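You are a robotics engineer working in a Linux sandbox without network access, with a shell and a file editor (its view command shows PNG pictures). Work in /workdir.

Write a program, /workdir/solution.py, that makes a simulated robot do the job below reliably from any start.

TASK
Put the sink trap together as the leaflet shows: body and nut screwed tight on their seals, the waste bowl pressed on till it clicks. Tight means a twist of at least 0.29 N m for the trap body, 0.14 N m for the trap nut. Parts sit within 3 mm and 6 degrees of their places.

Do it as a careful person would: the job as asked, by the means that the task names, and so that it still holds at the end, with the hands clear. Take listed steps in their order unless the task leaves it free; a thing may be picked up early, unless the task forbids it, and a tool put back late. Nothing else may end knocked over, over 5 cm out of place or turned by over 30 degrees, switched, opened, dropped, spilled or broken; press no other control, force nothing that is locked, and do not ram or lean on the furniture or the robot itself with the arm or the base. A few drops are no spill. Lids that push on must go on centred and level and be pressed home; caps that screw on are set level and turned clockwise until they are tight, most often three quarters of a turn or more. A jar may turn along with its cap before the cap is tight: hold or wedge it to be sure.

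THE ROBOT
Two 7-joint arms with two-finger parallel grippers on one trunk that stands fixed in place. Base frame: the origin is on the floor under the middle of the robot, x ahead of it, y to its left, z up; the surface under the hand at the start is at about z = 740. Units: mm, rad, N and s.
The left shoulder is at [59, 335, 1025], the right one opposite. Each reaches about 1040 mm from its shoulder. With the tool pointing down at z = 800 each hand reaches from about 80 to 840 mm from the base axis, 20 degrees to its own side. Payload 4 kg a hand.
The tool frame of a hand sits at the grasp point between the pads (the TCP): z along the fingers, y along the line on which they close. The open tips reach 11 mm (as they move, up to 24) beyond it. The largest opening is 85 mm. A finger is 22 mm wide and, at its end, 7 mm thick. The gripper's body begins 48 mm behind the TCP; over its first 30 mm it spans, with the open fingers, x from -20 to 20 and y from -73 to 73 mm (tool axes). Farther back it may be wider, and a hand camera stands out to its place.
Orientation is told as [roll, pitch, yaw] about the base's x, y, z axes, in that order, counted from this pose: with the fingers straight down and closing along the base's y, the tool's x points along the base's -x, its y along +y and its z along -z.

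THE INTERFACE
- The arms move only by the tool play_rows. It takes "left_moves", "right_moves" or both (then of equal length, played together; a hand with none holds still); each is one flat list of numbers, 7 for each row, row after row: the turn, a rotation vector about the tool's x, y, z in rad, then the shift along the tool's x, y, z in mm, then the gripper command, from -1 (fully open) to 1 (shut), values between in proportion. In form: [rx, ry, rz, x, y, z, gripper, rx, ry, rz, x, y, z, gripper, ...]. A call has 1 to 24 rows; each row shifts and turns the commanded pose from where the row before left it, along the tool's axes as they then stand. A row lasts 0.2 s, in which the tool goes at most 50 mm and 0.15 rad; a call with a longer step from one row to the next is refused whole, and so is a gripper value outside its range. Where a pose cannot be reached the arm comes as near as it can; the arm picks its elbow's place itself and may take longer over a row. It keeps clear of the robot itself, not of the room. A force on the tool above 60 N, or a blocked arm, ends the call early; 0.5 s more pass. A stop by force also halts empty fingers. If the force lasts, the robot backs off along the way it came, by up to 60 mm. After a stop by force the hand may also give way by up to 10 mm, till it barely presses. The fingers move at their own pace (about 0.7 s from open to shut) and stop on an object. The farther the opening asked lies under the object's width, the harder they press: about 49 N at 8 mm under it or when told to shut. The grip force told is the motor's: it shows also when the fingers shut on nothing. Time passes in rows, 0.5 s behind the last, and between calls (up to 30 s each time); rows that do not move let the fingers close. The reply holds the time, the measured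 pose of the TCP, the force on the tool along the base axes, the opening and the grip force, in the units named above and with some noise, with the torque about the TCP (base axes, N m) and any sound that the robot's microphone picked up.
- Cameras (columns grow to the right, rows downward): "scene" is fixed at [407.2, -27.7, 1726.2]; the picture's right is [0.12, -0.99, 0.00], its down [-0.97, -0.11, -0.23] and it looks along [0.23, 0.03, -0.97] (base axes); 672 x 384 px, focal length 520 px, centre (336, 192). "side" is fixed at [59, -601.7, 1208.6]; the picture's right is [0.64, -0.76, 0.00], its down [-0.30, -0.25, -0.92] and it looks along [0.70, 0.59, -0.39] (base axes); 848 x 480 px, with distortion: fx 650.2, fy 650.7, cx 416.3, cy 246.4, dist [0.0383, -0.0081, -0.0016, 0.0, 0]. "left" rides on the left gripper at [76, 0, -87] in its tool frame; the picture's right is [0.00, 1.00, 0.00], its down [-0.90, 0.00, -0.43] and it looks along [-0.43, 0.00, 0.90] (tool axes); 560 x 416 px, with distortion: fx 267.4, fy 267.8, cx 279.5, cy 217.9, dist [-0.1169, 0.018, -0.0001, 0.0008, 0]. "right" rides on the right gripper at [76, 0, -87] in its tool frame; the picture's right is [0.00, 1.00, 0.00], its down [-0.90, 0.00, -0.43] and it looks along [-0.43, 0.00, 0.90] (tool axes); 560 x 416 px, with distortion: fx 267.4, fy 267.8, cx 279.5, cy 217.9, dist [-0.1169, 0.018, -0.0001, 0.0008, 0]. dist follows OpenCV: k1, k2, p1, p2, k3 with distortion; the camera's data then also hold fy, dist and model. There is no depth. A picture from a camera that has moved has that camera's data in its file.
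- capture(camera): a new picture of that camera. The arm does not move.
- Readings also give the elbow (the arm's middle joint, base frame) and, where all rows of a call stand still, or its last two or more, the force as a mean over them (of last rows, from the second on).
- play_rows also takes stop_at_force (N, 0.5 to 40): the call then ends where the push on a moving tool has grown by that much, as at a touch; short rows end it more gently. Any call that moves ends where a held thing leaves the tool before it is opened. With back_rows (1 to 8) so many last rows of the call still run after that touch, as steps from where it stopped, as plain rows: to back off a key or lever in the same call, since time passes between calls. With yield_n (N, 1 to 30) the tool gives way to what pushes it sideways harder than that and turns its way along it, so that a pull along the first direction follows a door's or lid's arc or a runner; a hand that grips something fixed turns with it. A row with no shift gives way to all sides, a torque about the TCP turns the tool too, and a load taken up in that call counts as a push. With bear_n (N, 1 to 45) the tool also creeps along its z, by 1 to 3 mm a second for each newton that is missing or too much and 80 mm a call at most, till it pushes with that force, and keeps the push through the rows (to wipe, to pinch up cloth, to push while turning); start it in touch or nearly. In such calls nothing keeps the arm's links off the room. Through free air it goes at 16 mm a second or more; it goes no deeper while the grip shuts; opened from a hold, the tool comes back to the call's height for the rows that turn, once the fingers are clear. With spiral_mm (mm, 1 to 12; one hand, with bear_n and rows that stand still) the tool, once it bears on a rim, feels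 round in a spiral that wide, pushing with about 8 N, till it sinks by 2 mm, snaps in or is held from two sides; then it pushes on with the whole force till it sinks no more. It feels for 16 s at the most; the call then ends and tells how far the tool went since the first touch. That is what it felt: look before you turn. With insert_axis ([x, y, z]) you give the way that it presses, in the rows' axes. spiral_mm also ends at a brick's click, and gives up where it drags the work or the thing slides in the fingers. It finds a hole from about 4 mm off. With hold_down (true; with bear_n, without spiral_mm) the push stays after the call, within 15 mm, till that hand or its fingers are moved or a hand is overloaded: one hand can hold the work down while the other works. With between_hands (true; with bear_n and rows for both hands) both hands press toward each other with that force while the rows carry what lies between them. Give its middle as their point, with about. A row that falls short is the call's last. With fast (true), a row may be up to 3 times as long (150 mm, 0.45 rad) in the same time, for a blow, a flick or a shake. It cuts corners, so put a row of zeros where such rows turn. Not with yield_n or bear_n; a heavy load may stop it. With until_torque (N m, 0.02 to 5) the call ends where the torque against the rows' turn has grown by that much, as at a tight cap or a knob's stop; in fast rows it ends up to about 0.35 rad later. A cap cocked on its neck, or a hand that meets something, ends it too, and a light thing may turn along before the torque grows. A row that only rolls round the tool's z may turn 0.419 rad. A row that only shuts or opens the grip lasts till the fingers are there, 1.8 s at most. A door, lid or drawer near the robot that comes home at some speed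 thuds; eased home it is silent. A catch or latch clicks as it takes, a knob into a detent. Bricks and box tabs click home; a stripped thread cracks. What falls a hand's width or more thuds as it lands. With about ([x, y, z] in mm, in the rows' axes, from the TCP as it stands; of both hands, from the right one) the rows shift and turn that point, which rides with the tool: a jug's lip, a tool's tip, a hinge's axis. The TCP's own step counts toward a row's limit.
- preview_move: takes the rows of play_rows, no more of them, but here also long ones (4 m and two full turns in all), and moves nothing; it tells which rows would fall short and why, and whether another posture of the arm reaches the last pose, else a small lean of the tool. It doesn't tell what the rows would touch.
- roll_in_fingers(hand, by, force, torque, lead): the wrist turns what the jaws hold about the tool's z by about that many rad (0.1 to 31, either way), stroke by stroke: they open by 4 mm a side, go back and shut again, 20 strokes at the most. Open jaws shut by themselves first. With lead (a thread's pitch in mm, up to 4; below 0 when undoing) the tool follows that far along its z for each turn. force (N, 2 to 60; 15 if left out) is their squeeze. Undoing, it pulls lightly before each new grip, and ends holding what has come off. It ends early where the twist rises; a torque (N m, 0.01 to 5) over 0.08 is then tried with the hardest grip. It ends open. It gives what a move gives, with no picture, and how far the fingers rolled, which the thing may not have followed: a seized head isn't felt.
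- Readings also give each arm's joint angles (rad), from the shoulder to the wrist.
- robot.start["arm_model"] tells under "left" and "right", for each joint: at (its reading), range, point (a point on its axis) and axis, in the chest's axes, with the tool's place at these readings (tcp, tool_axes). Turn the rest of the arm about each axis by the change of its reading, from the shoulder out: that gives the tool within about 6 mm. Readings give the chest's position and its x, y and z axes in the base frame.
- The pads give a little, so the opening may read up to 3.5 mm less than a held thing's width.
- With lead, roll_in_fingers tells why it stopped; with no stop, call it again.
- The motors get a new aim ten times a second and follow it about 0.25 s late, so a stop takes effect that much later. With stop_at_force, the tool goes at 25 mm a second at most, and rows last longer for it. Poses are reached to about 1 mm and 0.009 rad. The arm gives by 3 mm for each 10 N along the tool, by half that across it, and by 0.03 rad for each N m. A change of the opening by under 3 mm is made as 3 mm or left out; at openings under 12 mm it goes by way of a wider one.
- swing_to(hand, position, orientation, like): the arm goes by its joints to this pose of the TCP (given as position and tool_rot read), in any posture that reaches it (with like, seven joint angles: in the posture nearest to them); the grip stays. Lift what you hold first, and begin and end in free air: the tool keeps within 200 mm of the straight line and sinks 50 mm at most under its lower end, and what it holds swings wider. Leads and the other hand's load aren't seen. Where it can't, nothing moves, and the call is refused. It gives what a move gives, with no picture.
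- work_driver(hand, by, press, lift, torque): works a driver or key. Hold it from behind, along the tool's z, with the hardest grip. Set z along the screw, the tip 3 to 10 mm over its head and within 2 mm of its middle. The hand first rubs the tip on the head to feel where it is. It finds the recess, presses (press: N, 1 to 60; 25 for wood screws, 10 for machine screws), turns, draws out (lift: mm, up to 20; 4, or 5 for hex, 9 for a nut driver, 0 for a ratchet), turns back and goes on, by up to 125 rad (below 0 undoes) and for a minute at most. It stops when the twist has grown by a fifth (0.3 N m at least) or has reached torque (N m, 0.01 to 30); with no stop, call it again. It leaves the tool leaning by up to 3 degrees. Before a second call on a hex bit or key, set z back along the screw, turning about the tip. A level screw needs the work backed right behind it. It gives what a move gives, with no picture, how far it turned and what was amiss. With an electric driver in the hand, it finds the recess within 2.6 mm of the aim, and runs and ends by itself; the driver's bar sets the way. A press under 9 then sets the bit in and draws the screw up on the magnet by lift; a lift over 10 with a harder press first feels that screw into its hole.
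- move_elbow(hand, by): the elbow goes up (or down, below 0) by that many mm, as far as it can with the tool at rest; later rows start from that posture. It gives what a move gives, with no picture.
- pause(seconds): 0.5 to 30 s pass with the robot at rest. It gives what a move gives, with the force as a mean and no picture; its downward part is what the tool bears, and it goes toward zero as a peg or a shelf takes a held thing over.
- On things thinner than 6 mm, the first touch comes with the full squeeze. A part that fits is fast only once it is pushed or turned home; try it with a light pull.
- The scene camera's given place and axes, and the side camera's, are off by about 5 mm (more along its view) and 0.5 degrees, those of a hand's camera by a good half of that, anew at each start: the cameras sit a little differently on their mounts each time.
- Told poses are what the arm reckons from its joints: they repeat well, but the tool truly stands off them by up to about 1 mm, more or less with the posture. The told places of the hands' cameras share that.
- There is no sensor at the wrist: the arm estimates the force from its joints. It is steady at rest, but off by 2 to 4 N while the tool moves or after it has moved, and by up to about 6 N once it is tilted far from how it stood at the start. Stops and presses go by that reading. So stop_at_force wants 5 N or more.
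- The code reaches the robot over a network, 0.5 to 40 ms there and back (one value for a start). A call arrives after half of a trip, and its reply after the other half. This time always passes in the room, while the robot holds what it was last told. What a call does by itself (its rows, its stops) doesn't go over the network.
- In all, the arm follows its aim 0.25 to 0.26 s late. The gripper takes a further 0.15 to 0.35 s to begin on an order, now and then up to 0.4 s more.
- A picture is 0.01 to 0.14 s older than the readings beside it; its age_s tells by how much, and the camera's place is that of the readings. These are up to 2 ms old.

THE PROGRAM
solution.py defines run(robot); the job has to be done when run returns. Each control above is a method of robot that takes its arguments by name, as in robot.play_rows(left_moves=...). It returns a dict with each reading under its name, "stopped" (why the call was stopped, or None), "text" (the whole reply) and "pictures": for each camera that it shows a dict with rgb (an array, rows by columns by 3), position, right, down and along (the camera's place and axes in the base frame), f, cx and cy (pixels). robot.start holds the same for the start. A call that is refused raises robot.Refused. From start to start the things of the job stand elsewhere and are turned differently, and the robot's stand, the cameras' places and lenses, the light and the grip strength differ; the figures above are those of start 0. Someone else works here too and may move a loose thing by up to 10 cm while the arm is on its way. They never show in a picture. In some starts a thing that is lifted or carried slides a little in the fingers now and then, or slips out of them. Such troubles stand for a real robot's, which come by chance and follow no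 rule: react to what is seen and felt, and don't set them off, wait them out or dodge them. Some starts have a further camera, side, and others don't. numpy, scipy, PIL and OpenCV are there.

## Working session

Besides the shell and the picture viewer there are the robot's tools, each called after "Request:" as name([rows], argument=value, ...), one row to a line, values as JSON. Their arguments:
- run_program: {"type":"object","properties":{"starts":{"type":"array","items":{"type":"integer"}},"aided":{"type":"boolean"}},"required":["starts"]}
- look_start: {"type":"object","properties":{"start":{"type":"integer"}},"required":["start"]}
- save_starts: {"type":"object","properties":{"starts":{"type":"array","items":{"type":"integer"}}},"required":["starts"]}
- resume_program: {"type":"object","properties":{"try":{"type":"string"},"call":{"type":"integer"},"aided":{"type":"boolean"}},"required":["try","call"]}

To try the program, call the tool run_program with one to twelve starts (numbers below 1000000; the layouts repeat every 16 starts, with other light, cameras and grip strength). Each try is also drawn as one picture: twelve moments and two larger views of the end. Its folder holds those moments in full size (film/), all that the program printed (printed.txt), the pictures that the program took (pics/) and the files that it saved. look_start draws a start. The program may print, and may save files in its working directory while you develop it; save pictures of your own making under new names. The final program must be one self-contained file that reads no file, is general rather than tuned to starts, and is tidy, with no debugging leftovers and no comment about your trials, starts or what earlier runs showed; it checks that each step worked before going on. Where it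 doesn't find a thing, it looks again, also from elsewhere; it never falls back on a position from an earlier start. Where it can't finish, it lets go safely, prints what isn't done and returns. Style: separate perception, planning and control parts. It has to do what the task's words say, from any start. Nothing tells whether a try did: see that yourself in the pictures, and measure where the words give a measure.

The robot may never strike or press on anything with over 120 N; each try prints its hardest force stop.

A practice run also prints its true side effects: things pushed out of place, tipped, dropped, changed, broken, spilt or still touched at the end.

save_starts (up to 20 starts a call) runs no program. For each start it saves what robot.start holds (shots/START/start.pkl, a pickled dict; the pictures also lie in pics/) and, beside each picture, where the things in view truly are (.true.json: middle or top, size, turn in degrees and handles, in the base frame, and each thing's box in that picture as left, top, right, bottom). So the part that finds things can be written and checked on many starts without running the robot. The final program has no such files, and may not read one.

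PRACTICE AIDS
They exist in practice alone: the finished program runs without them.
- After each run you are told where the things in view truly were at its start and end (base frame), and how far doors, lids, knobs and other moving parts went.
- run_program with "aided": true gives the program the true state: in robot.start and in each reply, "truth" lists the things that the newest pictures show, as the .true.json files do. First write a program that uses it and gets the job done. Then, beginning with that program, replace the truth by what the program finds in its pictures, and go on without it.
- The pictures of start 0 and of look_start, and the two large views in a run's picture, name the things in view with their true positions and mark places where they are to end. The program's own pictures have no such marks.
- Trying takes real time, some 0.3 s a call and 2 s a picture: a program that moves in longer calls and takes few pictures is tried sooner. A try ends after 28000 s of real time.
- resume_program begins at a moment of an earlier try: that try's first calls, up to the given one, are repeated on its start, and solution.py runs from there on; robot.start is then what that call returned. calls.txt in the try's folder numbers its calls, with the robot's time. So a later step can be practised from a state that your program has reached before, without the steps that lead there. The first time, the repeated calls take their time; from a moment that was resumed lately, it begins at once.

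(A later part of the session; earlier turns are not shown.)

```bash
cd /workdir; cat src/50_*; cat src/60_* 
```

```text
# ======================================================================================
# Planning: grasps and routes
# ======================================================================================

WORK_SPOT = np.array([420.0, 0.0, TABLE])
PARKING_SPOT = np.array([385.0, 140.0, TABLE])
TURNING_SPOT = np.array([375.0, 270.0, TABLE])
HOVER_HEIGHT = TABLE + 150.0
CARRY_HEIGHT = TRAY_RAILS + 10.0
PITCH_RANGE = (-0.7, 0.9)
STROKE = 4.2


class Grip(namedtuple("Grip", "width opening tips offset", defaults=[0.0])):
    """How a part is held.

    The jaws come in at the opening and shut to the width. The fingertips then stand at the height
    tips over the part's foot. A seal is taken by its wall, at an offset from its axis.
    """


GRIPS = {CUP: Grip(58.3, 84, 20.0), CUP_SEAL: Grip(5.8, 18, 1.0, offset=26.0), BODY: Grip(40.0, 58, 58.5),
         PIPE: Grip(32.0, 50, 68.0), PIPE_SEAL: Grip(7.2, 18, 1.2, offset=16.1), NUT: Grip(50.0, 68, 6.0),
         BOWL: Grip(57.6, 76, 25.0), STRAINER: Grip(58.9, 77, 9.0), STOPPER: Grip(14.0, 32, 16.0)}


class Grasp:
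    """A hand's way onto a placed part at an orientation R. It is square if it comes along the part's axis."""

    def __init__(self, placed, R):
        self.placed, self.part, self.grip = placed, placed.part, GRIPS[placed.part]
        cosine = float(np.clip(-R[:, 2] @ placed.pose.axis, -1, 1))
        self.square = cosine > 0.99
        self.opening = self.grip.opening if self.square else min(2 * self.part.radius + 22, OPEN)
        pads = placed.pose.to_world((self.grip.tips + 11 * np.sqrt(1 - cosine ** 2) + 5 * cosine) * UP)
        self.pose = Pose(pads + self.grip.offset * R[:, 1], R).advanced(5 - fingertip_reach(self.grip.width))
        self.lifted = 0.0 if self.square else max(placed.bottom + 3 - self.outline()[:, 2].min(), 0.0)
        self.pose = self.pose.raised(self.lifted)
        self.rise = max(fingertip_reach(self.opening) + 10 - self.pose.to_local(placed.skin)[:, 2].min(), 24.0)

    @property
    def approach(self):
        """The pose on the way in at which the fingertips are still clear of the part."""
        return self.pose.advanced(-self.rise)

    def outline(self):
        """Points on the hand, both open and shut."""
        return np.concatenate([Gripper(self.pose, gap).skin for gap in (self.opening, self.grip.width)])

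    def holds(self, gap):
        """Whether shut jaws this far apart have the part between them."""
        return abs(gap - self.grip.width) < 2.8 if self.square else 8 < gap < self.opening - 6

    def load(self, tool):
        """The part in a tool's frame, as the pads centre and straighten it when they shut."""
        pose = self.placed.seen_from(tool).pose
        pads = pose.to_world(pose.to_local([0, 0, 15])[2] * UP)
        straight = rotvec_of(turn_between(pose.axis, unit(pose.axis * [1, 0, 1])))
        return Placed(self.part, pose.turned(straight, pads).shifted([0, -self.grip.offset - pads[1], 0]))

    def room(self, obstacles):
        """The least distance from the hand, on its way in, to the obstacles; zero if it cannot get in."""
        points = self.outline()
        upper = points[self.pose.to_local(points)[:, 2] < -5]
        if self.lifted > 13 or points[:, 2].min() < self.placed.bottom - 0.5 or upper[:, 2].min() < TRAY_RAILS + 1:
            return 0.0
        if not self.square and clearance([Gripper(self.pose, self.opening)], [self.placed]) < 3:
            return 0.0
        way = (self.pose, self.approach, self.approach.raised(50), self.approach.raised(100))
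        return clearance([Gripper(pose, self.opening) for pose in way], obstacles)


def grasp_from_above(placed, yaw):
    return Grasp(placed, pointing_down(UP, yaw).R)


def yaw_along(arm, heading):
    """The handiest yaw at which the jaws close along a heading."""
    return arm.sign * ((arm.sign * (heading - np.pi / 2) + 0.5) % np.pi - 0.5)


def clearance(bodies, obstacles):
    """The least distance from hands and parts to a list of other hands and parts."""
    centre = np.mean([body.pose.p for body in bodies], axis=0)
    points = np.concatenate([np.zeros((0, 3))] + [thing.skin for thing in obstacles])
    points = points[np.linalg.norm((points - centre)[:, :2], axis=1) < 260]
    return min(body.clearance(points) for body in bodies)


def lifted_clear(pose, gap, obstacles, margin):
    """A hand's pose, raised as far as it takes to keep a margin from the obstacles."""
    while clearance([Gripper(pose, gap)], obstacles) < margin and pose.p[2] < TABLE + 300:
        pose = pose.raised(10.0)
    return pose


def grasp_orientations(arm, placed):
    """Tool orientations from above whose jaws close across a part's axis."""
    axis = placed.pose.axis
    if abs(axis[2]) > 0.8:
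        lean = turn_between(UP, axis * np.sign(axis[2]))
        yield from (lean @ pointing_down(UP, arm.sign * yaw).R for yaw in np.arange(-0.4, 5.3, 0.2))
    for lean in (0.0, 0.3, 0.5, 0.69, 0.89) if placed.part not in SEALS else ():
        for k in range(16 if lean else 1):
            z = np.sin(lean) * level(heading_of(axis) + k * np.pi / 8) - np.cos(lean) * UP
            y = np.cross(z, axis)
            if np.linalg.norm(y) > 0.25 and abs(unit(y)[2]) < 0.35:
                yield from (np.column_stack([np.cross(side, z), side, z]) for side in (unit(y), -unit(y)))


def setting_down(load):
    """The tool's pitch at which a held part is set down, and the part's tilt then.

    It is stood upright if the wrist pitches that far, else laid on its side, else left upside down.
    """
    lean = np.arctan2(load.pose.axis[0], -load.pose.axis[2])
    for tilt, slack in ((0.0, STEADY_TILT[load.part]), (SIDE_TILT[load.part], 0.3), (np.pi, np.pi)):
        pitch = float(np.clip(lean - np.sign(lean) * tilt, *PITCH_RANGE))
        if abs(abs(lean - pitch) - tilt) <= slack:
            return pitch, abs(lean - pitch)


def plan_grasps(arm, placed, obstacles, failed):
    """The grasps that are in reach and leave room round the hand, best first.

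    Best are square grasps, then those from which the part can be set down most upright; ways that
    have failed at this place come last.
    """
    failed = [grasp for grasp in failed if np.linalg.norm(grasp.placed.middle - placed.middle) < 15]
    ranked = []
    for grasp in (Grasp(placed, R) for R in grasp_orientations(arm, placed)):
        yaw = arm.sign * arm.yaw_of(grasp.pose)
        in_reach = all(arm.reaches(pose) for pose in (grasp.pose, grasp.approach, grasp.pose.raised(20)))
        room = grasp.room(obstacles) if in_reach and -0.5 < yaw < 5.3 else 0.0
        if room > 1.5:
            merit = min(room, 12.0) - 1.5 * abs(yaw) - 5 * (np.pi - grasp.pose.tilt) - 0.3 * grasp.lifted
            merit += 20 if grasp.square else -20 * setting_down(grasp.load(grasp.pose))[1]
            merit -= sum(30 * ramp(angle_between(grasp.pose.R, other.pose.R), 1.5, 0.0) for other in failed)
            ranked.append((merit, grasp))
    return [grasp for _, grasp in sorted(ranked, key=lambda pair: -pair[0])]


def plan_set_down(arm, things):
    """The tool pose that sets the held part on a free spot of the table, as upright as may be."""
    if arm.grasp.square:
        spot, tool = PARKING_SPOT, tool_for(arm.load, UP, pointing_down(UP))
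    else:
        spot, tool = TURNING_SPOT, pointing_down(UP, arm.sign * np.pi / 2, setting_down(arm.load)[0])
    spots = [(spot + [0, step, 0]) * [1, arm.sign, 1] for step in (0, 70, 140)]
    spot = max(spots, key=lambda spot: min([100] + [np.linalg.norm((it.middle - spot)[:2]) for it in things]))
    held = arm.load.carried_by(tool)
    return tool.shifted(held.resting_on(spot).pose.p - held.pose.p)


def plan_route(arm, goal, lowest, obstacles, margin=10.0):
    """Poses that lead to a goal, no higher than the things on the way make necessary.

    The way is a staircase over the straight line, starting at the height lowest; it ends with
    a step down where the goal lies lower.
    """
    start = arm.aim
    yaw, rest = arm.turning(start, goal)
    count = 2 + int(np.linalg.norm((goal.p - start.p)[:2]) / 15 + (abs(yaw) + np.linalg.norm(rest)) / 0.3)

    def room(pose):
        return clearance([Gripper(pose, arm.gap)] + ([arm.load.carried_by(pose)] if arm.load else []), obstacles)

    def on_line(share, z):
        return arm.between(start, goal, share).at_height(z)

    height, margin = max(lowest, start.p[2]), min(margin, room(goal) - 1)
    height += next((rise for rise in range(0, 90, 5) if room(on_line(0, height + rise)) >= margin), 0)
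    margin = min(margin, room(on_line(0, height)))
    shares, corners = np.linspace(0, 1, count), [on_line(0, height)]
    for before, share in zip(shares, shares[1:]):
        if room(on_line(share, height)) >= margin:
            continue
        if goal.p[2] > height and np.linalg.norm((on_line(share, 0).p - goal.p)[:2]) < 130:
            needed = goal.p[2]
        else:
            needed = height
        ahead = shares[(shares >= share) & (shares <= share + 6 / count)]
        while min(room(on_line(s, needed)) for s in ahead) < margin and needed < TABLE + 330:
            needed += 15.0
        corners += [on_line(before, height), on_line(before, needed)]
        height = needed
    corners += [on_line(1, height), goal]
    previous = [start, *corners]
    return [b for a, b in zip(previous, corners)
            if np.linalg.norm(a.p - b.p) > 1.0 or angle_between(a.R, b.R) > 0.02] or [goal]


def tool_for(load, foot, tool):
    """The tool pose, near a given one, that brings a held part's foot to a point with the part upright."""
    R = turn_between(tool.R @ load.pose.axis, UP) @ tool.R
    return Pose(foot - R @ load.pose.p, R)


def home_pose(arm, yaw=0.0):
    return pointing_down([460, 250 * arm.sign, 1000], yaw)


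def aside_pose(arm):
    """Where a hand waits while the other one works in the middle or on its side."""
    return pointing_down([430, 400 * arm.sign, 1000])


def far_watch_pose(arm):
    return pointing_sideways([420, 240 * arm.sign, 980], -arm.sign * np.pi / 2, 0.3)


def watch_pose(arm, trap):
    """Where a hand stands to see the trap from its own side."""
    height = max(90.0, trap.part.height - 50)
    return pointing_sideways(trap.pose.p + [0, 115 * arm.sign, height], -arm.sign * np.pi / 2, 0.15)


def cup_vice_pose(arm, trap):
    return pointing_sideways(trap.pose.p + 24.5 * UP, -arm.sign * np.pi / 2, np.radians(27)).advanced(-5)


def barrel_vice_pose(arm, trap):
    return pointing_sideways(trap.pose.p + 77 * UP, -arm.sign * np.pi / 2, 0.05).advanced(-8)



# ======================================================================================
# The job
# ======================================================================================

BODY_TWIST = 0.29
NUT_TWIST = 0.14
ATTEMPTS = 8


class Job(Fitter):
    """The leaflet's steps, each with its checks. Any step can be begun again after a trouble."""

    def get_ready(self):
        """Both hands look over the table, from more places if need be, until all parts are found."""
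        for arm in self.rig.arms:
            arm.open_to(OPEN)
            self.go_home(arm)
        views = []
        for lookout in TRAY_LOOKOUTS:
            views += self.overview([lookout])
            self.bench.take_stock(views)
            if len(self.bench.loose) == len(PARTS):
                break

    def set_out_cup(self):
        """The cup is stood in the open, where both hands get at it and check their cameras against it."""
        bench = self.bench
        side = bench.loose[CUP].middle[1] if CUP in bench.loose else 1.0
        for arm in sorted(self.rig.arms, key=lambda arm: -arm.sign * side):
            self.find(arm, CUP)
            if self.off_axis(bench.loose[CUP]) > 20 or bench.loose[CUP].pose.tilt > 0.02:
                self.pick(arm, CUP)
                self.put_down(arm, tool_for(arm.load, WORK_SPOT, pointing_down(WORK_SPOT)))
                self.find(arm, CUP)
            if arm.mounting is None:
                self.calibrate_camera(arm, bench.loose[CUP])
        bench.note_trap(bench.loose[CUP].pose)
        bench.add(CUP)

    def calibrate_camera(self, arm, cup):
        if self.off_axis(cup) > 20 or cup.pose.tilt > 0.02:
            raise Trouble("the cup does not stand on the work spot")
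        arm.open_to(OPEN)
        views = []
        for ahead in (70, 0):
            arm.move(pointing_down(cup.pose.p + [ahead, 0, 92]))
            views.append(arm.look())
        for yaw in (1.5, 3.0):
            arm.spin_to(arm.sign * yaw)
            views.append(arm.look())
        arm.spin_to(0.0)
        mounting, score = calibrate(views, cup)
        if score < FOUND:
            raise Trouble("the cup did not show clearly from all sides")
        arm.mounting = mounting

    def fit_cup_seal(self):
        """The red seal goes over the cup's neck, down to its shoulder."""
        self.set_on_trap(self.left, CUP_SEAL, CUP.height - 1)
        self.seat_seal(self.left, CUP_SEAL, gap=51.0)

    def fit_body(self):
        """The body is set on the cup's thread and screwed down until it sinks no more."""
        arm, bench, last = self.left, self.bench, np.inf
        self.set_on_trap(arm, BODY, SEAT[BODY] + 9)
        for _ in range(12):
            arm.roll_to(STROKE + 0.3)
            above = self.height_over_seat(arm, BODY)
            if above < 2.0 and last - above < 0.7:
                bench.note_trap(Pose(bench.base.p, bench.loose[BODY].pose.R))
                bench.add(BODY)
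                return
            last = above
            self.turn_by_neck(arm, STROKE, push=15.0, above=above)
        raise Misfit("the trap body does not screw down")

    def tighten_body(self):
        """The body is twisted tight while the other hand holds the cup, with the spout out of its way."""
        arm, bench, yaw = self.left, self.bench, 1.5 * np.pi + 0.2
        self.point_spout(arm, np.radians(115), push=15.0)
        arm.roll_to(yaw)
        self.sight_trap(arm)
        self.take_neck(arm)
        self.close_vice(self.right, cup_vice_pose(self.right, bench.trap), GRIPS[CUP].width)
        twist = self.tighten(arm, BODY_TWIST + 0.23, reach=0.7)
        bench.note_trap(bench.base.turned((arm.yaw_of(arm.pose) - yaw) * UP))
        arm.grip(arm.grasp.opening)
        self.open_vice()
        arm.back_off(arm.grasp.rise)
        if twist < BODY_TWIST + 0.1:
            raise Trouble("the trap body is not tight yet")
        print(f"The trap body is tight: {twist:.2f} N m.")

    def turn_spout_away(self):
        """The spout is turned away from the left hand, which is to hold the body later."""
        self.point_spout(self.left, np.radians(-90))
        self.left.roll_to(0.0)
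        self.sight_trap(self.left)
        self.go_home(self.left)

    def fit_pipe(self):
        """The dip pipe slides into the body, black band up."""
        self.set_on_trap(self.left, PIPE, SEAT[PIPE])
        self.confirm(self.left, PIPE)

    def fit_pipe_seal(self):
        """The blue seal is pushed down the pipe onto the body's neck."""
        self.set_on_trap(self.left, PIPE_SEAL, self.bench.trap.part.height - 2)
        self.seat_seal(self.left, PIPE_SEAL, gap=34.3)

    def fit_nut(self):
        """The nut goes over the pipe and is screwed tight on the blue seal while the body is held."""
        arm, bench = self.right, self.bench
        self.set_on_trap(arm, NUT, SEAT[NUT] + 8.5)
        above = self.height_over_seat(arm, NUT)
        self.close_vice(self.left, barrel_vice_pose(self.left, bench.trap), 52.0)
        self.reach_round(arm, grasp_from_above(bench.seat_of(NUT, above), arm.yaw_of(arm.aim)))
        for _ in range(4):
            if arm.screw(by=9.0, lead=3.0, torque=0.2):
                break
        arm.roll_to(max(arm.yaw_of(arm.aim), -4.4), per_row=0.15)
        self.close_on(arm)
        twist = self.tighten(arm, NUT_TWIST + 0.2, reach=0.7)
        self.let_go(arm, bench.top + 34 - arm.pose.p[2])
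        self.open_vice()
        arm.roll_to(0.0)
        if twist < NUT_TWIST + 0.12:
            raise Trouble("the trap nut is not tight yet")
        self.confirm(arm, NUT)
        print(f"The trap nut is tight: {twist:.2f} N m.")

    def fit_bowl(self):
        """The waste bowl is set on the pipe and pressed until it clicks."""
        arm, rig, top = self.right, self.rig, TABLE + SEAT[BOWL] + BOWL.height
        if not self.bench.on_trap(BOWL):
            self.go_home(arm)
            rig.sounds.clear()
        self.set_on_trap(arm, BOWL, SEAT[BOWL] + 1)
        if not rig.heard_click():
            self.height_over_seat(arm, BOWL)
            if not self.push_down(arm, 45.0, 0.0, top + 6, top - 2, PUSHES[1:], rig.heard_click):
                arm.play([Pose([0, 0, 0.5])] * 5)
            arm.back_off(30)
        if not rig.heard_click():
            raise Misfit("the waste bowl did not click")
        self.confirm(arm, BOWL)

    def fit_strainer(self):
        """The strainer is laid into the bowl."""
        self.set_on_trap(self.right, STRAINER, SEAT[STRAINER], force=10.0)
        self.confirm(self.right, STRAINER)

    def fit_stopper(self):
        """The stopper is set into the strainer and pressed home; the fingertips feel its height."""
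        arm, top = self.right, TABLE + SEAT[STOPPER] + STOPPER.height
        self.set_on_trap(arm, STOPPER, SEAT[STOPPER], force=20.0)
        self.height_over_seat(arm, STOPPER)
        home = self.push_down(arm, SHUT, 0.0, top + 12, top - 2, PUSHES[1:3], lambda: abs(arm.fingertips - top) < 1.8)
        arm.back_off(30)
        if not home:
            raise Misfit("the waste stopper does not go home")
        self.bench.add(STOPPER)

    def stand_clear(self):
        for arm in self.rig.arms:
            self.go_home(arm)

    def steps(self):
        return [self.get_ready, self.set_out_cup, self.fit_cup_seal, self.fit_body, self.tighten_body,
                self.turn_spout_away, self.fit_pipe, self.fit_pipe_seal, self.fit_nut, self.fit_bowl,
                self.fit_strainer, self.fit_stopper, self.stand_clear]

    def release(self, arm, lost):
        """Free a downward hand. A part that it carries is set on the table; one that is in the trap stays."""
        bench = self.bench
        if not arm.load:
            if arm.reading("grip_force") > 5:
                arm.grip(arm.gap + 18)
            return
        held = arm.held
        if lost or bench.over_trap(held) and held.bottom < bench.top + 1:
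            arm.load = None
            bench.note(held)
            arm.grip(arm.grasp.opening)
        else:
            arm.move(arm.aim.raised(10))
            self.put_down(arm, plan_set_down(arm, bench.things()))
        if not bench.on_trap(held.part):
            bench.mislay(held.part)

    def recover(self, trouble):
        """Let go of everything safely and bring the hands to where a step can begin again."""
        bench = self.bench
        for arm in self.rig.arms:
            arm.aim = arm.pose
        self.misfit = isinstance(trouble, Misfit)
        trap_known = not isinstance(trouble, Displaced) or bench.locate_trap(self.side_views(self.left))
        downward = [arm for arm in self.rig.arms if arm.points_down]
        for arm in downward:
            self.release(arm, isinstance(trouble, Lost))
        if self.vice:
            self.open_vice()
        for arm in downward:
            nearby = [thing.skin[:, 2].max() + 45 for thing in bench.things()
                      if np.linalg.norm((thing.middle - arm.pose.p)[:2]) < 100]
            arm.back_off(8)
            arm.move(arm.aim.at_height(max([arm.aim.p[2], HOVER_HEIGHT, *nearby])), speed=25.0)
        if not trap_known:
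            trap_known = bench.locate_trap(self.close_views(self.hand_for(self.left, bench.base.p), bench.base.p))
        if trap_known and np.linalg.norm(bench.base.p - WORK_SPOT) > 30 and not any(map(bench.on_trap, PARTS)):
            self.slide_trap_back()

    def carry_out(self, step, trouble=None):
        """Do a step, beginning again after each trouble. Returns the last trouble if it did not get done."""
        self.misfit = False
        for _ in range(ATTEMPTS):
            try:
                if trouble:
                    self.recover(trouble)
                step()
                return None
            except Trouble as new_trouble:
                trouble = new_trouble
                print(f"{name_of(step)}: {trouble}")
        return trouble


def name_of(step):
    return step.__name__.replace("_", " ")


def run(robot):
    job = Job(robot)
    steps = job.steps()
    for index, step in enumerate(steps):
        trouble = job.carry_out(step)
        if trouble:
            job.carry_out(job.stand_clear, trouble)
            print("Not done: " + ", ".join(map(name_of, steps[index:])))
            return
    print("The trap is put together.")
```

```bash
cd /workdir; cat src/55_* 
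```

```text
# ======================================================================================
# Skills: moving about, handling loose parts, working on the trap
# ======================================================================================

DOWN_POSTURE = (-0.3, 0.5, -0.8, 1.55, 0.37, 1.25, 2.55)
SIDE_POSTURE = (-0.85, 1.05, -0.7, 2.05, -0.82, 0.9, 2.6)
TRAY_LOOKOUTS = ((600, 200, 1000), (480, 130, 1000), (560, 330, 980), (660, 110, 970))
FRONT_LOOKOUTS = ((560, 480, 1000), (350, 400, 1000), (350, 150, 1000))
CLOSE_LOOKS = ((-20, 70, 0), (-20, -70, 0), (0, 0, 0))
PUSHES = (12, 20, 28, 36, 45)


class Hands:
    """Both arms at the bench: how they move about, and how they find, take and put down loose parts."""

    def __init__(self, robot):
        self.rig, self.bench = Rig(robot), Bench(Pose(WORK_SPOT))
        self.left, self.right = self.rig.arms
        self.failed_grasps = []

    def obstacles(self, arm, without=None):
        return self.bench.things(without) + [self.rig.other(arm).gripper]

    def travel(self, arm, goal):
        """Take a downward hand to a pose: empty well above the parts, loaded low over the table."""
        if arm.load:
            lowest = CARRY_HEIGHT + max(pose.p[2] - arm.load.carried_by(pose).bottom for pose in (arm.pose, goal))
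            speed, margin = 35.0, 10.0
        else:
            lowest, speed, margin = min(HOVER_HEIGHT, goal.p[2]), 45.0, 20.0
        arm.move(*plan_route(arm, arm.within_reach(goal), lowest, self.obstacles(arm), margin), speed=speed)

    def go_home(self, arm):
        """Bring an empty hand to its resting pose, pointing down in a known posture."""
        if arm.points_down:
            self.travel(arm, home_pose(arm, arm.yaw_of(arm.aim)))
        else:
            arm.move(far_watch_pose(arm))
        arm.swing(home_pose(arm), DOWN_POSTURE)

    def go_watch(self, arm):
        """Bring an empty hand to where its camera sees the trap from the side."""
        if arm.points_down:
            self.travel(arm, home_pose(arm, arm.yaw_of(arm.aim)))
            arm.swing(far_watch_pose(arm), SIDE_POSTURE)
        arm.open_to(OPEN)
        goal = watch_pose(arm, self.bench.trap)
        if np.linalg.norm(goal.p - arm.aim.p) > 8:
            arm.move(goal)

    def point_down(self, arm):
        if not arm.points_down:
            self.go_home(arm)

    def take_sides(self, arm):
        """Make one hand the worker, pointing down, and the other the watcher."""
        self.point_down(arm)
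        self.go_watch(self.rig.other(arm))

    def hand_for(self, worker, place):
        """The hand that is to work at a place, with the other one out of its way."""
        inward = -place[1] * worker.sign
        at_hand = inward < 0 or inward < 160 and worker.reaches(pointing_down(place).at_height(TABLE + 80))
        arm = worker if at_hand else self.rig.other(worker)
        other = self.rig.other(arm)
        if place[1] * arm.sign < 40 or other.points_down and other.pose.p[1] * other.sign < 200:
            self.point_down(other)
            if np.linalg.norm(aside_pose(other).p - other.aim.p) > 20:
                self.travel(other, aside_pose(other))
        self.point_down(arm)
        return arm

    def look_down_on(self, arm, place):
        goal = pointing_down(place).at_height(HOVER_HEIGHT)
        self.travel(arm, lifted_clear(goal, arm.gap, self.obstacles(arm), 15.0))
        return arm.look()

    def close_views(self, arm, place):
        arm.open_to(OPEN)
        return [self.look_down_on(arm, place + offset) for offset in CLOSE_LOOKS]

    def overview(self, lookouts):
        """Pictures of the table from both hands, each on its own side."""
        views = []
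        for x, y, z in lookouts:
            for arm in self.rig.arms:
                self.travel(arm, pointing_down([x, y * arm.sign, z]))
                views.append(arm.look(slack=1.0))
        return views

    def likely_places(self, part):
        """Where to look for a part: where it was last, then wherever on the table there is something like it."""
        if part in self.bench.mislaid:
            yield self.bench.mislaid[part]
        for arm in self.rig.arms:
            self.go_home(arm)
            arm.open_to(OPEN)
        views = self.overview(TRAY_LOOKOUTS + FRONT_LOOKOUTS)
        yield from (sighting.placed.middle for sighting in self.bench.candidates(views, part, TABLE_BOUNDS)[:3])

    def find(self, worker, part):
        """Bring a hand over a loose part and measure how it lies. Returns that hand."""
        bench = self.bench
        if part in bench.loose:
            arm = self.hand_for(worker, bench.loose[part].middle)
            if bench.locate(self.look_down_on(arm, bench.loose[part].middle), part, reach=20):
                return arm
            bench.mislay(part)
        for place in self.likely_places(part):
            for _ in range(3):
                arm = self.hand_for(worker, place)
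                if not bench.identify(self.close_views(arm, place), part, place):
                    break
                looked_at, place = place, bench.loose[part].middle
                if np.linalg.norm((place - looked_at)[:2]) < 40:
                    return arm
                bench.mislay(part)
        if bench.fitted:
            bench.note(bench.seat_of(part))
        raise Trouble(f"the {part.name} was not found")

    def pick(self, worker, part):
        """Take a part squarely. One that is askew or beyond the worker's reach is first set down anew."""
        bench = self.bench
        for _ in range(6):
            riding = bench.on_trap(part)
            arm = worker if riding else self.find(worker, part)
            grasp = self.come_near(arm, part)
            if not riding:
                still_there = bench.locate(arm.look(), part, reach=8)
                grasp = Grasp(bench.loose[part], grasp.pose.R)
                bench.mislay(part)
                if not still_there:
                    raise Trouble(f"the {part.name} is no longer where it was")
            self.take(arm, grasp, bench.top + 12 if riding else CARRY_HEIGHT)
            if arm is worker and grasp.square:
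                return
            self.put_down(arm, plan_set_down(arm, bench.things()))
        raise Trouble(f"the {part.name} could not be stood up")

    def come_near(self, arm, part):
        """Choose a grasp on a part and come down to just short of it."""
        grasps = plan_grasps(arm, self.bench.loose[part], self.obstacles(arm, part), self.failed_grasps)
        for grasp in grasps[:16]:
            over = grasp.approach.at_height(max(arm.aim.p[2], grasp.approach.p[2]))
            if arm.can_pass(arm.within_reach(over), grasp.approach, grasp.pose):
                break
        else:
            self.bench.mislay(part)
            raise Trouble(f"there is no way to take the {part.name}")
        self.failed_grasps.append(grasp)
        arm.open_to(grasp.opening)
        self.travel(arm, over)
        if arm.feel(grasp.approach, force=10.0):
            self.bench.mislay(part)
            raise Trouble(f"something stands in the way to the {part.name}")
        return grasp

    def take(self, arm, grasp, height):
        """Come down round a part, grip it and lift it until its lowest point is at about a height."""
        self.reach_round(arm, grasp)
        self.close_on(arm)
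        arm.load = grasp.load(arm.pose)
        self.bench.mislay(grasp.part)
        self.failed_grasps.pop()
        arm.move(arm.aim.raised(max(12.0, height - grasp.placed.bottom)), speed=10.0)
        self.check_load(arm)

    def reach_round(self, arm, grasp):
        """Lower the open fingers on either side of a part."""
        arm.grasp = grasp
        arm.open_to(grasp.opening)
        arm.settle(grasp.approach, tolerance=0.8)
        if arm.feel(grasp.pose) and grasp.pose.to_local(arm.pose.p)[2] < -2:
            raise Trouble(f"the fingers met something on their way round the {grasp.part.name}")
        arm.settle(grasp.pose, tolerance=0.7)

    def close_on(self, arm):
        """Shut the jaws on the part between them."""
        if not arm.grasp.holds(arm.grip(SHUT)):
            raise Trouble(f"the jaws did not shut on the {arm.grasp.part.name} as they should")

    def check_load(self, arm):
        if not arm.grasp.holds(arm.gap):
            raise Lost(f"the {arm.load.part.name} is not in the fingers")

    def let_go(self, arm, rise=0.0):
        """Open the fingers and draw back until they are clear of the part, and by at least rise."""
        if arm.load:
            self.bench.note(arm.held)
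            arm.load = None
        arm.grip(arm.grasp.opening)
        arm.back_off(max(rise, arm.grasp.rise))

    def put_down(self, arm, goal):
        """Set the held part on the table, which it meets with the tool at about a given pose."""
        part, square = arm.load.part, arm.grasp.square
        self.travel(arm, goal.raised(22))
        self.check_load(arm)
        arm.feel(goal.raised(-3 if square else -10), speed=2.0)
        self.let_go(arm)
        if square:
            self.bench.note(stood_up(self.bench.loose[part]))
        else:
            self.bench.mislay(part)


class Fitter(Hands):
    """Work on the trap: one hand sets on, pushes or turns a part, while the other watches or holds."""

    def __init__(self, robot):
        super().__init__(robot)
        self.vice = None
        self.misfit = False

    def side_views(self, arm):
        """Pictures from a working hand and from the hand that watches it."""
        return [arm.look(), self.rig.other(arm).look(slack=1.0)]

    def come_over_trap(self, arm, height, yaw):
        self.take_sides(arm)
        self.travel(arm, pointing_down(self.bench.base.p, yaw).at_height(height))

    def note_trap(self, sighting):
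        if sighting.score < FOLLOWED:
            raise Displaced("the trap is not where it was")
        self.bench.note_trap(sighting.placed.pose)

    def sight_trap(self, arm):
        self.note_trap(find_near(self.side_views(arm), self.bench.trap, reach=12.0, lift=0.4, turned=False))

    def sight_rider(self, arm, part, askew=False):
        """See how a part sits on the trap. Returns its middle's height over its seat, or None."""
        trap, rider = find_trap_and_rider(self.side_views(arm), self.bench.trap, part, askew)
        self.note_trap(trap)
        if rider.score < FOLLOWED:
            return None
        self.bench.note(rider.placed)
        return rider.placed.middle[2] - part.middle[2] - trap.placed.pose.p[2] - SEAT[part]

    def height_over_seat(self, arm, part):
        above = self.sight_rider(arm, part)
        if above is None:
            raise Trouble(f"the {part.name} does not sit on the trap as it should")
        return above

    def off_axis(self, placed):
        return np.linalg.norm((placed.middle - self.bench.base.p)[:2])

    def may_stay(self, arm, part, height):
        """Look for a part on the trap. Returns whether it sits there well enough to go on from."""
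        bench = self.bench
        self.come_over_trap(arm, max(bench.top, bench.loose[part].skin[:, 2].max()) + 45, 0.0)
        above = self.sight_rider(arm, part, askew=True)
        if above is None:
            bench.mislay(part)
            return False
        if above < 6 and part in (BODY, NUT) or part is BOWL and self.rig.heard_click():
            return True
        off, tilt = self.off_axis(bench.loose[part]), bench.loose[part].pose.tilt
        if part in (*SEALS, STOPPER):
            return not self.misfit and off < 4
        return not self.misfit and off < 2 and tilt < 0.06 and above < height - SEAT[part] + 2.5

    def set_on_trap(self, arm, part, height, force=8.0):
        """Fetch a part and set it on the trap with its foot at a height, unless it sits there already."""
        bench = self.bench
        if bench.on_trap(part) and self.may_stay(arm, part, height):
            return
        if part in bench.loose:
            self.take_sides(arm)
        self.pick(arm, part)
        self.line_up(arm)
        self.lower_onto(arm, height, force)
        self.let_go(arm, max(bench.top, arm.held.skin[:, 2].max()) + 36 - arm.pose.p[2])

    def line_up(self, arm):
        """Bring the held part onto the trap's axis, just over its top."""
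        bench, part = self.bench, arm.load.part

        def over(height):
            foot = bench.base.at_height(bench.top + height).p
            return tool_for(arm.load, foot, pointing_down(foot))

        self.travel(arm, over(14))
        self.go_watch(self.rig.other(arm))
        for attempt in range(4):
            self.check_load(arm)
            trap, held = find_trap_and_load(self.side_views(arm), bench.trap, arm.held, arm.pose)
            self.note_trap(trap)
            if held.score < FOLLOWED:
                raise Trouble(f"the {part.name} does not sit in the fingers as it should")
            arm.load = held.placed.seen_from(arm.pose)
            off = np.linalg.norm((held.placed.pose.p - bench.base.p)[:2])
            if attempt > 0 and off < 0.6:
                return
            arm.settle(over(4), tolerance=0.45)
            if attempt > 0 and off < 1.0:
                return

    def lower_onto(self, arm, height, force):
        """Lower the held part along the trap's axis until its foot is at a height over the table."""
        start, goal = arm.aim, arm.aim.raised(TABLE + height - arm.held.pose.p[2])
        inside = goal.p[2] + min(6.0, 0.75 * (self.bench.trap.part.height - height))
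        if arm.load.part in SEALS:
            arm.feel(goal, force=5.0, speed=1.5)
            return
        if arm.feel(goal.raised(-2.0), speed=2.0):
            arm.bear(force)
        if arm.pose.p[2] > inside:
            arm.bear(force + 4, rows=10, spiral_mm=3)
        if arm.pose.p[2] > inside:
            arm.back_off(start.p[2] - arm.pose.p[2] + 5)
            raise Trouble(f"the {arm.load.part.name} does not go into its place")

    def confirm(self, arm, part):
        if not -4 < self.height_over_seat(arm, part) < 2 or self.bench.loose[part].pose.tilt > 0.07:
            raise Misfit(f"the {part.name} is not in its place")
        self.bench.add(part)

    def push_down(self, arm, gap, yaw, start, end, forces, done):
        """Push with the fingertips, a gap apart round the trap's axis, from one height toward another.

        The push grows through the forces until done() holds. Returns whether it came to that.
        """
        arm.grip(gap)
        arm.roll_to(yaw)
        arm.settle(pointing_down(self.bench.base.p, yaw).at_height(start + fingertip_reach(gap)), tolerance=0.45)
        arm.feel(arm.aim.raised(end - start), force=8.0, speed=2.0)
        for force in forces:
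            arm.bear(force, rows=10)
            if done():
                return True
        return False

    def seat_seal(self, arm, seal, gap):
        """Push a seal down its neck with the fingertips until it lies level on its seat."""
        bench, end, home = self.bench, TABLE + SEAT[seal] + seal.height, False
        for attempt in range(5):
            above, placed = self.height_over_seat(arm, seal), bench.loose[seal]
            if home and above < 2.5 and placed.pose.tilt < 0.12:
                bench.add(seal)
                return
            if self.off_axis(placed) > 4 or attempt > 1 and placed.bottom > bench.top - 1:
                break
            yaw = yaw_along(arm, heading_of(placed.pose.axis) if placed.pose.tilt > 0.05 else (attempt + 1) * np.pi / 2)
            home = self.push_down(arm, gap, yaw, max(placed.skin[:, 2].max(), bench.top) + 4, end - 0.5,
                                  PUSHES[attempt:], lambda: arm.fingertips < end + 1)
            arm.back_off(6)
            arm.grip(gap + 12)
            arm.move(arm.aim.at_height(bench.top + 40))
        raise Misfit(f"the {seal.name} does not go down to its seat")

    def take_neck(self, arm, above=0.0):
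        """Grip the body's neck from above, at the hand's present yaw."""
        self.reach_round(arm, grasp_from_above(self.bench.seat_of(BODY, above), arm.yaw_of(arm.aim)))
        self.close_on(arm)

    def turn_by_neck(self, arm, angle, push, above=0.0):
        """One clockwise stroke on the body's neck.

        A push keeps the cup from turning along; without one, the whole trap turns and is slid
        back to the work spot.
        """
        self.take_neck(arm, above)
        if push:
            arm.bear(push, rows=int(np.ceil(angle / 0.25)), roll=angle)
        else:
            arm.move(Pose([*WORK_SPOT[:2], arm.aim.p[2]], turn(-angle * UP) @ arm.aim.R), speed=5.0)
        self.bench.note_trap(Pose(arm.pose.p, turn(-angle * UP) @ self.bench.base.R))
        self.let_go(arm)

    def point_spout(self, arm, heading, push=0.0):
        """Turn the trap clockwise on the table until its spout has about this heading."""
        self.come_over_trap(arm, self.bench.top + 34, arm.yaw_of(arm.aim) if arm.points_down else 0.0)
        for _ in range(4):
            angle = (heading_of(self.bench.base.R[:, 0]) - heading + 0.35) % (2 * np.pi) - 0.35
            if angle < 0.35:
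                return
            arm.roll_to(min(angle, STROKE) + 0.3)
            self.sight_trap(arm)
            self.turn_by_neck(arm, min(angle, STROKE), push)
        raise Trouble("the trap does not turn")

    def slide_trap_back(self):
        """Take the trap by its topmost firm part and slide it onto the work spot."""
        bench = self.bench
        part = next(part for part in reversed(bench.fitted) if part in (CUP, BODY, PIPE, NUT, BOWL))
        arm = self.hand_for(self.left, bench.base.p)
        self.travel(arm, pointing_down(bench.base.p).at_height(bench.top + 34))
        self.reach_round(arm, grasp_from_above(bench.seat_of(part), 0.0))
        self.close_on(arm)
        arm.move(arm.aim.shifted(WORK_SPOT - bench.base.p), speed=8.0)
        bench.note_trap(Pose(arm.pose.p, bench.base.R))
        self.let_go(arm, bench.top + 34 - arm.pose.p[2])

    def close_vice(self, arm, goal, width):
        """Take hold of the trap from the side."""
        self.vice = arm
        arm.move(goal.advanced(-70))
        if arm.feel(goal, force=9.0) and np.linalg.norm(arm.pose.p - goal.p) > 3:
            raise Trouble("the holding hand does not get round the trap")
        arm.settle(goal, tolerance=0.6)
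        if abs(arm.grip(SHUT) - width) > 3:
            raise Trouble("the holding hand did not shut on the trap")

    def open_vice(self):
        arm, self.vice = self.vice, None
        arm.grip(OPEN)
        arm.back_off(70)
        self.go_watch(arm)

    def tighten(self, arm, wanted, reach):
        """Twist what the hand grips against the holding hand. Returns the greatest twist measured."""
        def twist():
            return (arm.twist() - self.vice.twist()) / 2

        rest = [Pose()] * 3
        arm.play(rest)
        idle, start, peak, stalled = twist(), arm.yaw_of(arm.pose), 0.0, 0
        while peak < wanted and stalled < 8 and start - arm.yaw_of(arm.pose) < reach:
            arm.play([Pose(R=turn((0.01 if peak > 0.15 else 0.022) * UP))] + rest)
            now = twist() - idle
            stalled = stalled + 1 if 0.25 < peak and now < peak + 0.02 else 0
            peak = max(peak, now)
        return peak
```

```bash
cd /workdir; for s in 16 17 18 19 20 21 23 24 25 29 30 31; do echo "== $s"; cat runs/043_start$s/printed.txt | cut -c1-200; done; cat dev/hook.py; cat dev/build.py; cat dev/seg.sh; cat dev/x_probe.py
```

```text
== 16
fit cup seal: the jaws did not shut on the cup seal as they should
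fit cup seal: the jaws did not shut on the cup seal as they should
The trap body is tight: 0.60 N m.
The trap nut is tight: 0.53 N m.
The trap is put together.
== 17
fit cup seal: the cup seal slipped out of the fingers
The trap body is tight: 0.52 N m.
The trap nut is tight: 0.42 N m.
The trap is put together.
== 18
The trap body is tight: 0.58 N m.
The trap nut is tight: 0.41 N m.
fit strainer: the waste strainer is no longer where it was
The trap is put together.
== 19
The trap body is tight: 0.57 N m.
The trap nut is tight: 0.40 N m.
The trap is put together.
== 20
The trap body is tight: 0.60 N m.
fit nut: the trap nut is no longer where it was
The trap nut is tight: 0.34 N m.
The trap is put together.
== 21
set out cup: the trap cup is not in the fingers
fit body: the trap body slipped out of the fingers
The trap body is tight: 0.56 N m.
The trap nut is tight: 0.34 N m.
The trap is put together.
== 23
The trap body is tight: 0.55 N m.
fit nut: the trap nut is no longer where it was
The trap nut is tight: 0.49 N m.
The trap is put together.
== 24
The trap body is tight: 0.55 N m.
The trap nut is tight: 0.40 N m.
The trap is put together.
== 25
The trap body is tight: 0.62 N m.
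The trap nut is tight: 0.46 N m.
fit bowl: the waste bowl is no longer where it was
The trap is put together.
== 29
The trap body is tight: 0.54 N m.
The trap nut is tight: 0.41 N m.
fit bowl: the waste bowl is no longer where it was
The trap is put together.
== 30
The trap body is tight: 0.53 N m.
The trap nut is tight: 0.55 N m.
fit stopper: the waste stopper slipped out of the fingers
The trap is put together.
== 31
The trap body is tight: 0.59 N m.
The trap nut is tight: 0.42 N m.
The trap is put together.


# ------------------------------------------------------------------ development only
import pickle, time, traceback
np.set_printoptions(suppress=True, linewidth=220, precision=1)
class DEV:
    truth = {}; n = 0; job = None; rig = None; fresh = set(); start_at = START_AT; stop_after = STOP_AFTER; pics = 0; depth = 0
def log(*a): open('log.txt', 'a').write(' '.join(map(str, a)) + '\n')
_print = print
def print(*a, **k): _print(*a, **k); log(_t() if DEV.rig else '', '>>>', *a)
def _t(): return f"[{DEV.n:3d} {DEV.rig.readings['t']:6.1f}]"
_call = Rig.call
def call(self, control, **kw):
    DEV.rig = self; DEV.n += 1
    reply = _call(self, control, **kw)
    for t in reply.get('truth') or []: DEV.truth[t['name']] = t
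    extra = ' | '.join(l for l in reply.get('text', '').split('\n') if l and not l.startswith(('t:', 'left_', 'right_', 'chest', 'stopped', 'left joints', 'right joints', 'truth', 'picture')))
    if control == 'preview_move':
        if 'fall short' in reply['text']: log(_t(), '   preview', reply['text'][:150].replace('\n', ' '))
    elif control != 'capture':
        h = kw.get('hand') or ('left' if 'left_moves' in kw else 'right')
        opts = {k: v for k, v in kw.items() if not k.endswith('moves') and k not in ('hand', 'position', 'orientation', 'like')}
        line = f"{_t()} {control[:4]} {h[0]} n{len(kw.get(h + '_moves', [])) // 7} {opts or ''} {reply[h + '_position']} {reply[h + '_tool_rot']} F{reply[h + '_wrist_force']} T{reply[h + '_wrist_torque'][2]} g{reply[h + '_finger_gap']} {(reply['stopped'] or '')[:110]} {extra[:160]}"
        open('moves.txt', 'a').write(line + ' j' + str(reply[h + '_joint angles']) + '\n')
        if 'heard' in extra or (reply['stopped'] and 'as much as was asked' not in reply['stopped']): log('   !', line)
    return reply
Rig.call = call
_look = Arm.look
def look(self, slack=0.1):
    v = _look(self, slack); DEV.pics += 1; v.tag = f'{DEV.n:03d}{self.side[0]}'
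    pickle.dump(dict(rgb=cv2.imencode('.png', np.clip(v.raw, 0, 255).astype(np.uint8))[1], camera=(v.camera.p, v.camera.R), hands=[(g.pose.p, g.pose.R, g.gap) for g in v.hands], slack=v.slack, focal=v.focal, centre=v.centre, dist=v.distortion, truth=dict(DEV.truth)), open(f'v{v.tag}.pkl', 'wb'))
    return v
Arm.look = look
_vinit = View.__init__
def vinit(self, picture, *a, **k): _vinit(self, picture, *a, **k); self.raw = picture['rgb']
View.__init__ = vinit
def _err(pl):
    name = pl.part.name if pl.part.name != 'trap' else 'trap cup'
    t = DEV.truth.get(name)
    if not t: return ''
    c = np.array(t['centre'], float); mid = pl.middle if pl.part.name != 'trap' else pl.pose.p + [0, 0, 27]
    if name == 'trap body': mid = pl.pose.to_world([13.5, 0, 37])
    return f"err{mid - c} tt{t['tilt']}"
def _show(s): return f"{s.placed.part.name.split()[-1]} {s.score:.2f} {s.placed.pose.p} tilt{np.degrees(s.placed.pose.tilt):.1f}" + (f" sp{np.degrees(heading_of(s.placed.pose.R[:, 0])):.0f}" if s.placed.part.has_spout else '') + ' ' + _err(s.placed)
def _pl(p): return (p.part.name if p.part.name != 'trap' else [q.name for q in DEV.job.bench.fitted], p.pose.p, p.pose.R)
def _enc(x):
    if isinstance(x, Placed): return ('Placed', *_pl(x))
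    if isinstance(x, Pose): return ('Pose', x.p, x.R)
    if isinstance(x, Part): return ('Part', x.name)
    if isinstance(x, (list, tuple)): return [_enc(q) for q in x]
    return x
def _wrap(name):
    f = globals()[name]
    def g(views, *a, **k):
        t0 = time.time(); DEV.depth += 1
        try: r = f(views, *a, **k)
        finally: DEV.depth -= 1
        if DEV.depth: return r
        S = [r] if isinstance(r, Sighting) else list(r)
        if name == 'search': S = S[:2]
        tags = [getattr(v, 'tag', '?') for v in views]
        log(f"{_t()}   {name[-9:]} {','.join(tags)} {time.time() - t0:.1f}s: " + ' || '.join(_show(s) for s in S))
        pickle.dump((name, tags, [(_pl(s.placed), s.score) for s in S]), open('fits.pkl', 'ab'))
        pickle.dump((name, tags, _enc(a), {q: _enc(w) for q, w in k.items()}), open('args.pkl', 'ab'))
        return r
    globals()[name] = g
for _n in WRAPPED: _wrap(_n)
_cal = calibrate
def calibrate(views, cup):
    r = _cal(views, cup); log(_t(), '  calibrate', r[0][:3].round(2).tolist(), np.degrees(r[0][3:]).round(2).tolist(), round(r[1], 2)); return r
_jinit = Job.__init__
def jinit(self, robot):
    _jinit(self, robot); DEV.job = self; DEV.rig = self.rig
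    for t in robot.start.get('truth') or []: DEV.truth[t['name']] = t
    if STATE:
        st = pickle.loads(STATE); by = {p.name: p for p in PARTS}
        self.bench.loose = {by[n]: Placed(by[n], Pose(*q)) for n, q in st['loose'].items()}; self.bench.fitted = tuple(by[n] for n in st['fitted']); self.bench.base = Pose(*st['base'])
        for a, m in zip(self.rig.arms, st['mount']): a.mounting = m
        self.vice = {None: None, 'left': self.left, 'right': self.right}[st['vice']]; DEV.n = st['n']
        self.bench.mislaid = {by[n]: q for n, q in st.get('mislaid', {}).items()}
        for k, v in st.get('extra', {}).items(): setattr(self, k, v)
Job.__init__ = jinit
_steps = Job.steps
def steps(self):
    out = []
    for s in _steps(self):
        def f(s=s):
            b = self.bench
            if not (STATE and not DEV.fresh): self.rig.call('pause', seconds=0.5)
            DEV.fresh.add(1)
            pickle.dump(dict(loose={p.name: (q.pose.p, q.pose.R) for p, q in b.loose.items()}, mislaid={p.name: q for p, q in b.mislaid.items()}, fitted=[p.name for p in b.fitted], base=(b.base.p, b.base.R), mount=[a.mounting for a in self.rig.arms], vice=self.vice and self.vice.side, n=DEV.n), open(f'state_{s.__name__}_{DEV.n}.pkl', 'wb'))
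            log(f'{_t()} ===== {s.__name__}')
            try: s()
            except Trouble as t: log(_t(), 'TROUBLE', t); raise
            if s.__name__ == DEV.stop_after: raise SystemExit
        f.__name__ = s.__name__; f.__doc__ = s.__doc__; out.append(f)
    names = [f.__name__ for f in out]
    return out[names.index(DEV.start_at):] if DEV.start_at else out
Job.steps = steps
_run = run
def run(robot):
    t0 = time.time()
    try: _run(robot)
    except SystemExit: pass
    except Exception: print(''.join(traceback.format_exc().splitlines(True)[-7:]))
    log('real', round(time.time() - t0), 'cpu', round(time.process_time()), 'pics', DEV.pics)
    for n in [p.name for p in PARTS]:
        t = DEV.truth.get(n)
        if t: log('  T', n, t['centre'], t['foot_top_z'], 'tilt', t['tilt'])
"""build.py [final] | [dev [state file] [stop=step]]"""
import sys, glob, os, re
src = ''.join(open(f).read() for f in sorted(glob.glob('/workdir/src/[0-9]*.py')))
args = sys.argv[1:]
if args and args[0] == 'dev':
    state = next((a for a in args if a.endswith('.pkl')), None); stop = next((a[5:] for a in args if a.startswith('stop=')), None)
    start = re.match(r'state_(.*)_\d+\.pkl', os.path.basename(state)).group(1) if state else None
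    wrapped = [n for n in re.findall(r'^def (find_\w+|search)\(views', src, re.M)]
    src += f"\nSTART_AT = {start!r}; STOP_AFTER = {stop!r}; STATE = {open(state, 'rb').read() if state else None!r}; WRAPPED = {wrapped!r}\n" + open('/workdir/dev/hook.py').read()
    for a in args:
        if a.endswith('.py'): src += open(a).read()
open('/workdir/solution.py', 'w').write(src)
compile(src, 'solution.py', 'exec')
#!/bin/bash
# seg.sh run from to : merged moves and prints
d=$(ls -d /workdir/runs/$1 /workdir/runs/$1* 2>/dev/null | head -1)
cat <(sed 's/ j\[.*//' $d/moves.txt) <(grep -E '^\[' $(ls $d/log.txt $d/printed.txt 2>/dev/null | head -1)) | awk -v a=$2 -v b=$3 '{s=$0; sub(/^\[ */,"",s); split(s,f," "); n=f[1]+0; if (n>=a && n<=b) print n "\t" $0}' | sort -s -n -k1,1 | cut -f2- | sed "s/the commanded pose is now the measured one//; s/the force on the tool changed by as much as was asked.*/TOUCH/; s/'stop_at_force'/saf/; s/(left hand): //; s/(right hand): //" | cut -c1-${4:-230}

def tp(p, yaw, pitch): return Pose(p, turn(yaw * UP) @ turn([0, pitch, 0]) @ FINGERS_DOWN)
def _run(robot):
    job = Job(robot); rig = job.rig
    for a in rig.arms: a.grip(OPEN); job.go_home(a)
    def preview(a, *goals):
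        steps = [x.inverse() @ y for x, y in zip((a.aim, *goals), goals)]
        rows = [round(float(v), 6) for s in steps for v in (*rotvec_of(s.R), *s.p, -1)]
        try: r = robot.preview_move(**{a.side + '_moves': rows}); print({k: v for k, v in r.items() if not k.startswith(('left_', 'right_', 'chest', 'truth'))})
        except Exception as e: print('EXC', e)
    a = rig.right
    preview(a, tp([400, -270, 900], -1.57, 0), tp([375, -270, 790], -1.57, 0.9), tp([375, -270, 790], -1.57, -0.7))
    preview(a, tp([700, -270, 900], 0, 0), tp([720, -270, 790], 0, 0.9))
    preview(a, tp([375, -200, 900], 0, 0), tp([375, -200, 790], 0, -0.9))
    preview(a, tp([480, 200, 1000], 0, 0))
    for a in rig.arms:
        s = a.sign
        a.move(tp([375, 270 * s, 880], s * np.pi / 2, 0))
        for pitch in (0.9, 0, -0.7, 0, 0.9, 0):
            a.move(tp([375, 270 * s, 800], s * np.pi / 2, pitch)); print(a.side, pitch, a.reading('joint angles').round(2).tolist(), a.reading('elbow'), a.pose.p, a.reading('wrist_force'))
        a.move(tp([420, 0, 900], 0, 0))
        for yaw in (0, 1.5, 3.0, 0):
            q = a.reading('joint angles'); q[6] -= s * (s * yaw - a.yaw_of(a.pose)); a.swing(tp([420, 0, 900], s * yaw, 0), q); print('spin', yaw, a.reading('joint angles').round(2).tolist(), a.pose.p, rig.readings['t'])
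        a.move(tp([430, 400 * s, 1000], 0, 0))
```

```bash
cd /workdir; grep -n "=====\|TROUBLE" runs/043_start16/log.txt | head -20; grep -n "=====\|TROUBLE" runs/043_start17/log.txt | head -8;  grep -n "=====\|TROUBLE" runs/043_start21/log.txt | head -12; grep -n "=====\|TROUBLE" runs/043_start30/log.txt | tail -8
```

```text
1:[  1    1.1] ===== get_ready
11:[ 10   24.7] ===== set_out_cup
19:[ 52  110.7] ===== fit_cup_seal
22:[ 67  133.3] TROUBLE the jaws did not shut on the cup seal as they should
24:[ 71  138.3] ===== fit_cup_seal
28:[ 87  157.3] TROUBLE the jaws did not shut on the cup seal as they should
30:[ 91  162.2] ===== fit_cup_seal
39:[135  218.3] ===== fit_body
51:[231  379.6] ===== tighten_body
55:[270  430.0] ===== turn_spout_away
58:[288  455.8] ===== fit_pipe
64:[314  488.2] ===== fit_pipe_seal
72:[358  541.2] ===== fit_nut
81:[417  723.6] ===== fit_bowl
90:[453  776.3] ===== fit_strainer
97:[499  830.2] ===== fit_stopper
103:[539  883.5] ===== stand_clear
1:[  1    1.0] ===== get_ready
11:[ 10   28.1] ===== set_out_cup
19:[ 52  113.0] ===== fit_cup_seal
23:[ 68  138.6] TROUBLE the cup seal slipped out of the fingers
25:[ 72  143.2] ===== fit_cup_seal
33:[124  206.4] ===== fit_body
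45:[220  366.4] ===== tighten_body
49:[253  414.0] ===== turn_spout_away
1:[  1    1.1] ===== get_ready
11:[ 10   26.1] ===== set_out_cup
15:[ 24   44.6] TROUBLE the trap cup is not in the fingers
17:[ 30   51.4] ===== set_out_cup
27:[ 76  151.5] ===== fit_cup_seal
34:[121  209.6] ===== fit_body
38:[135  231.8] TROUBLE the trap body slipped out of the fingers
40:[139  236.7] ===== fit_body
52:[213  385.9] ===== tighten_body
57:[258  448.1] ===== turn_spout_away
60:[276  475.7] ===== fit_pipe
66:[306  512.6] ===== fit_pipe_seal
54:[296  510.0] ===== fit_pipe_seal
62:[344  570.5] ===== fit_nut
71:[397  748.8] ===== fit_bowl
80:[437  805.7] ===== fit_strainer
86:[468  847.9] ===== fit_stopper
90:[480  864.7] TROUBLE the waste stopper slipped out of the fingers
92:[484  869.7] ===== fit_stopper
100:[525  927.2] ===== stand_clear
```

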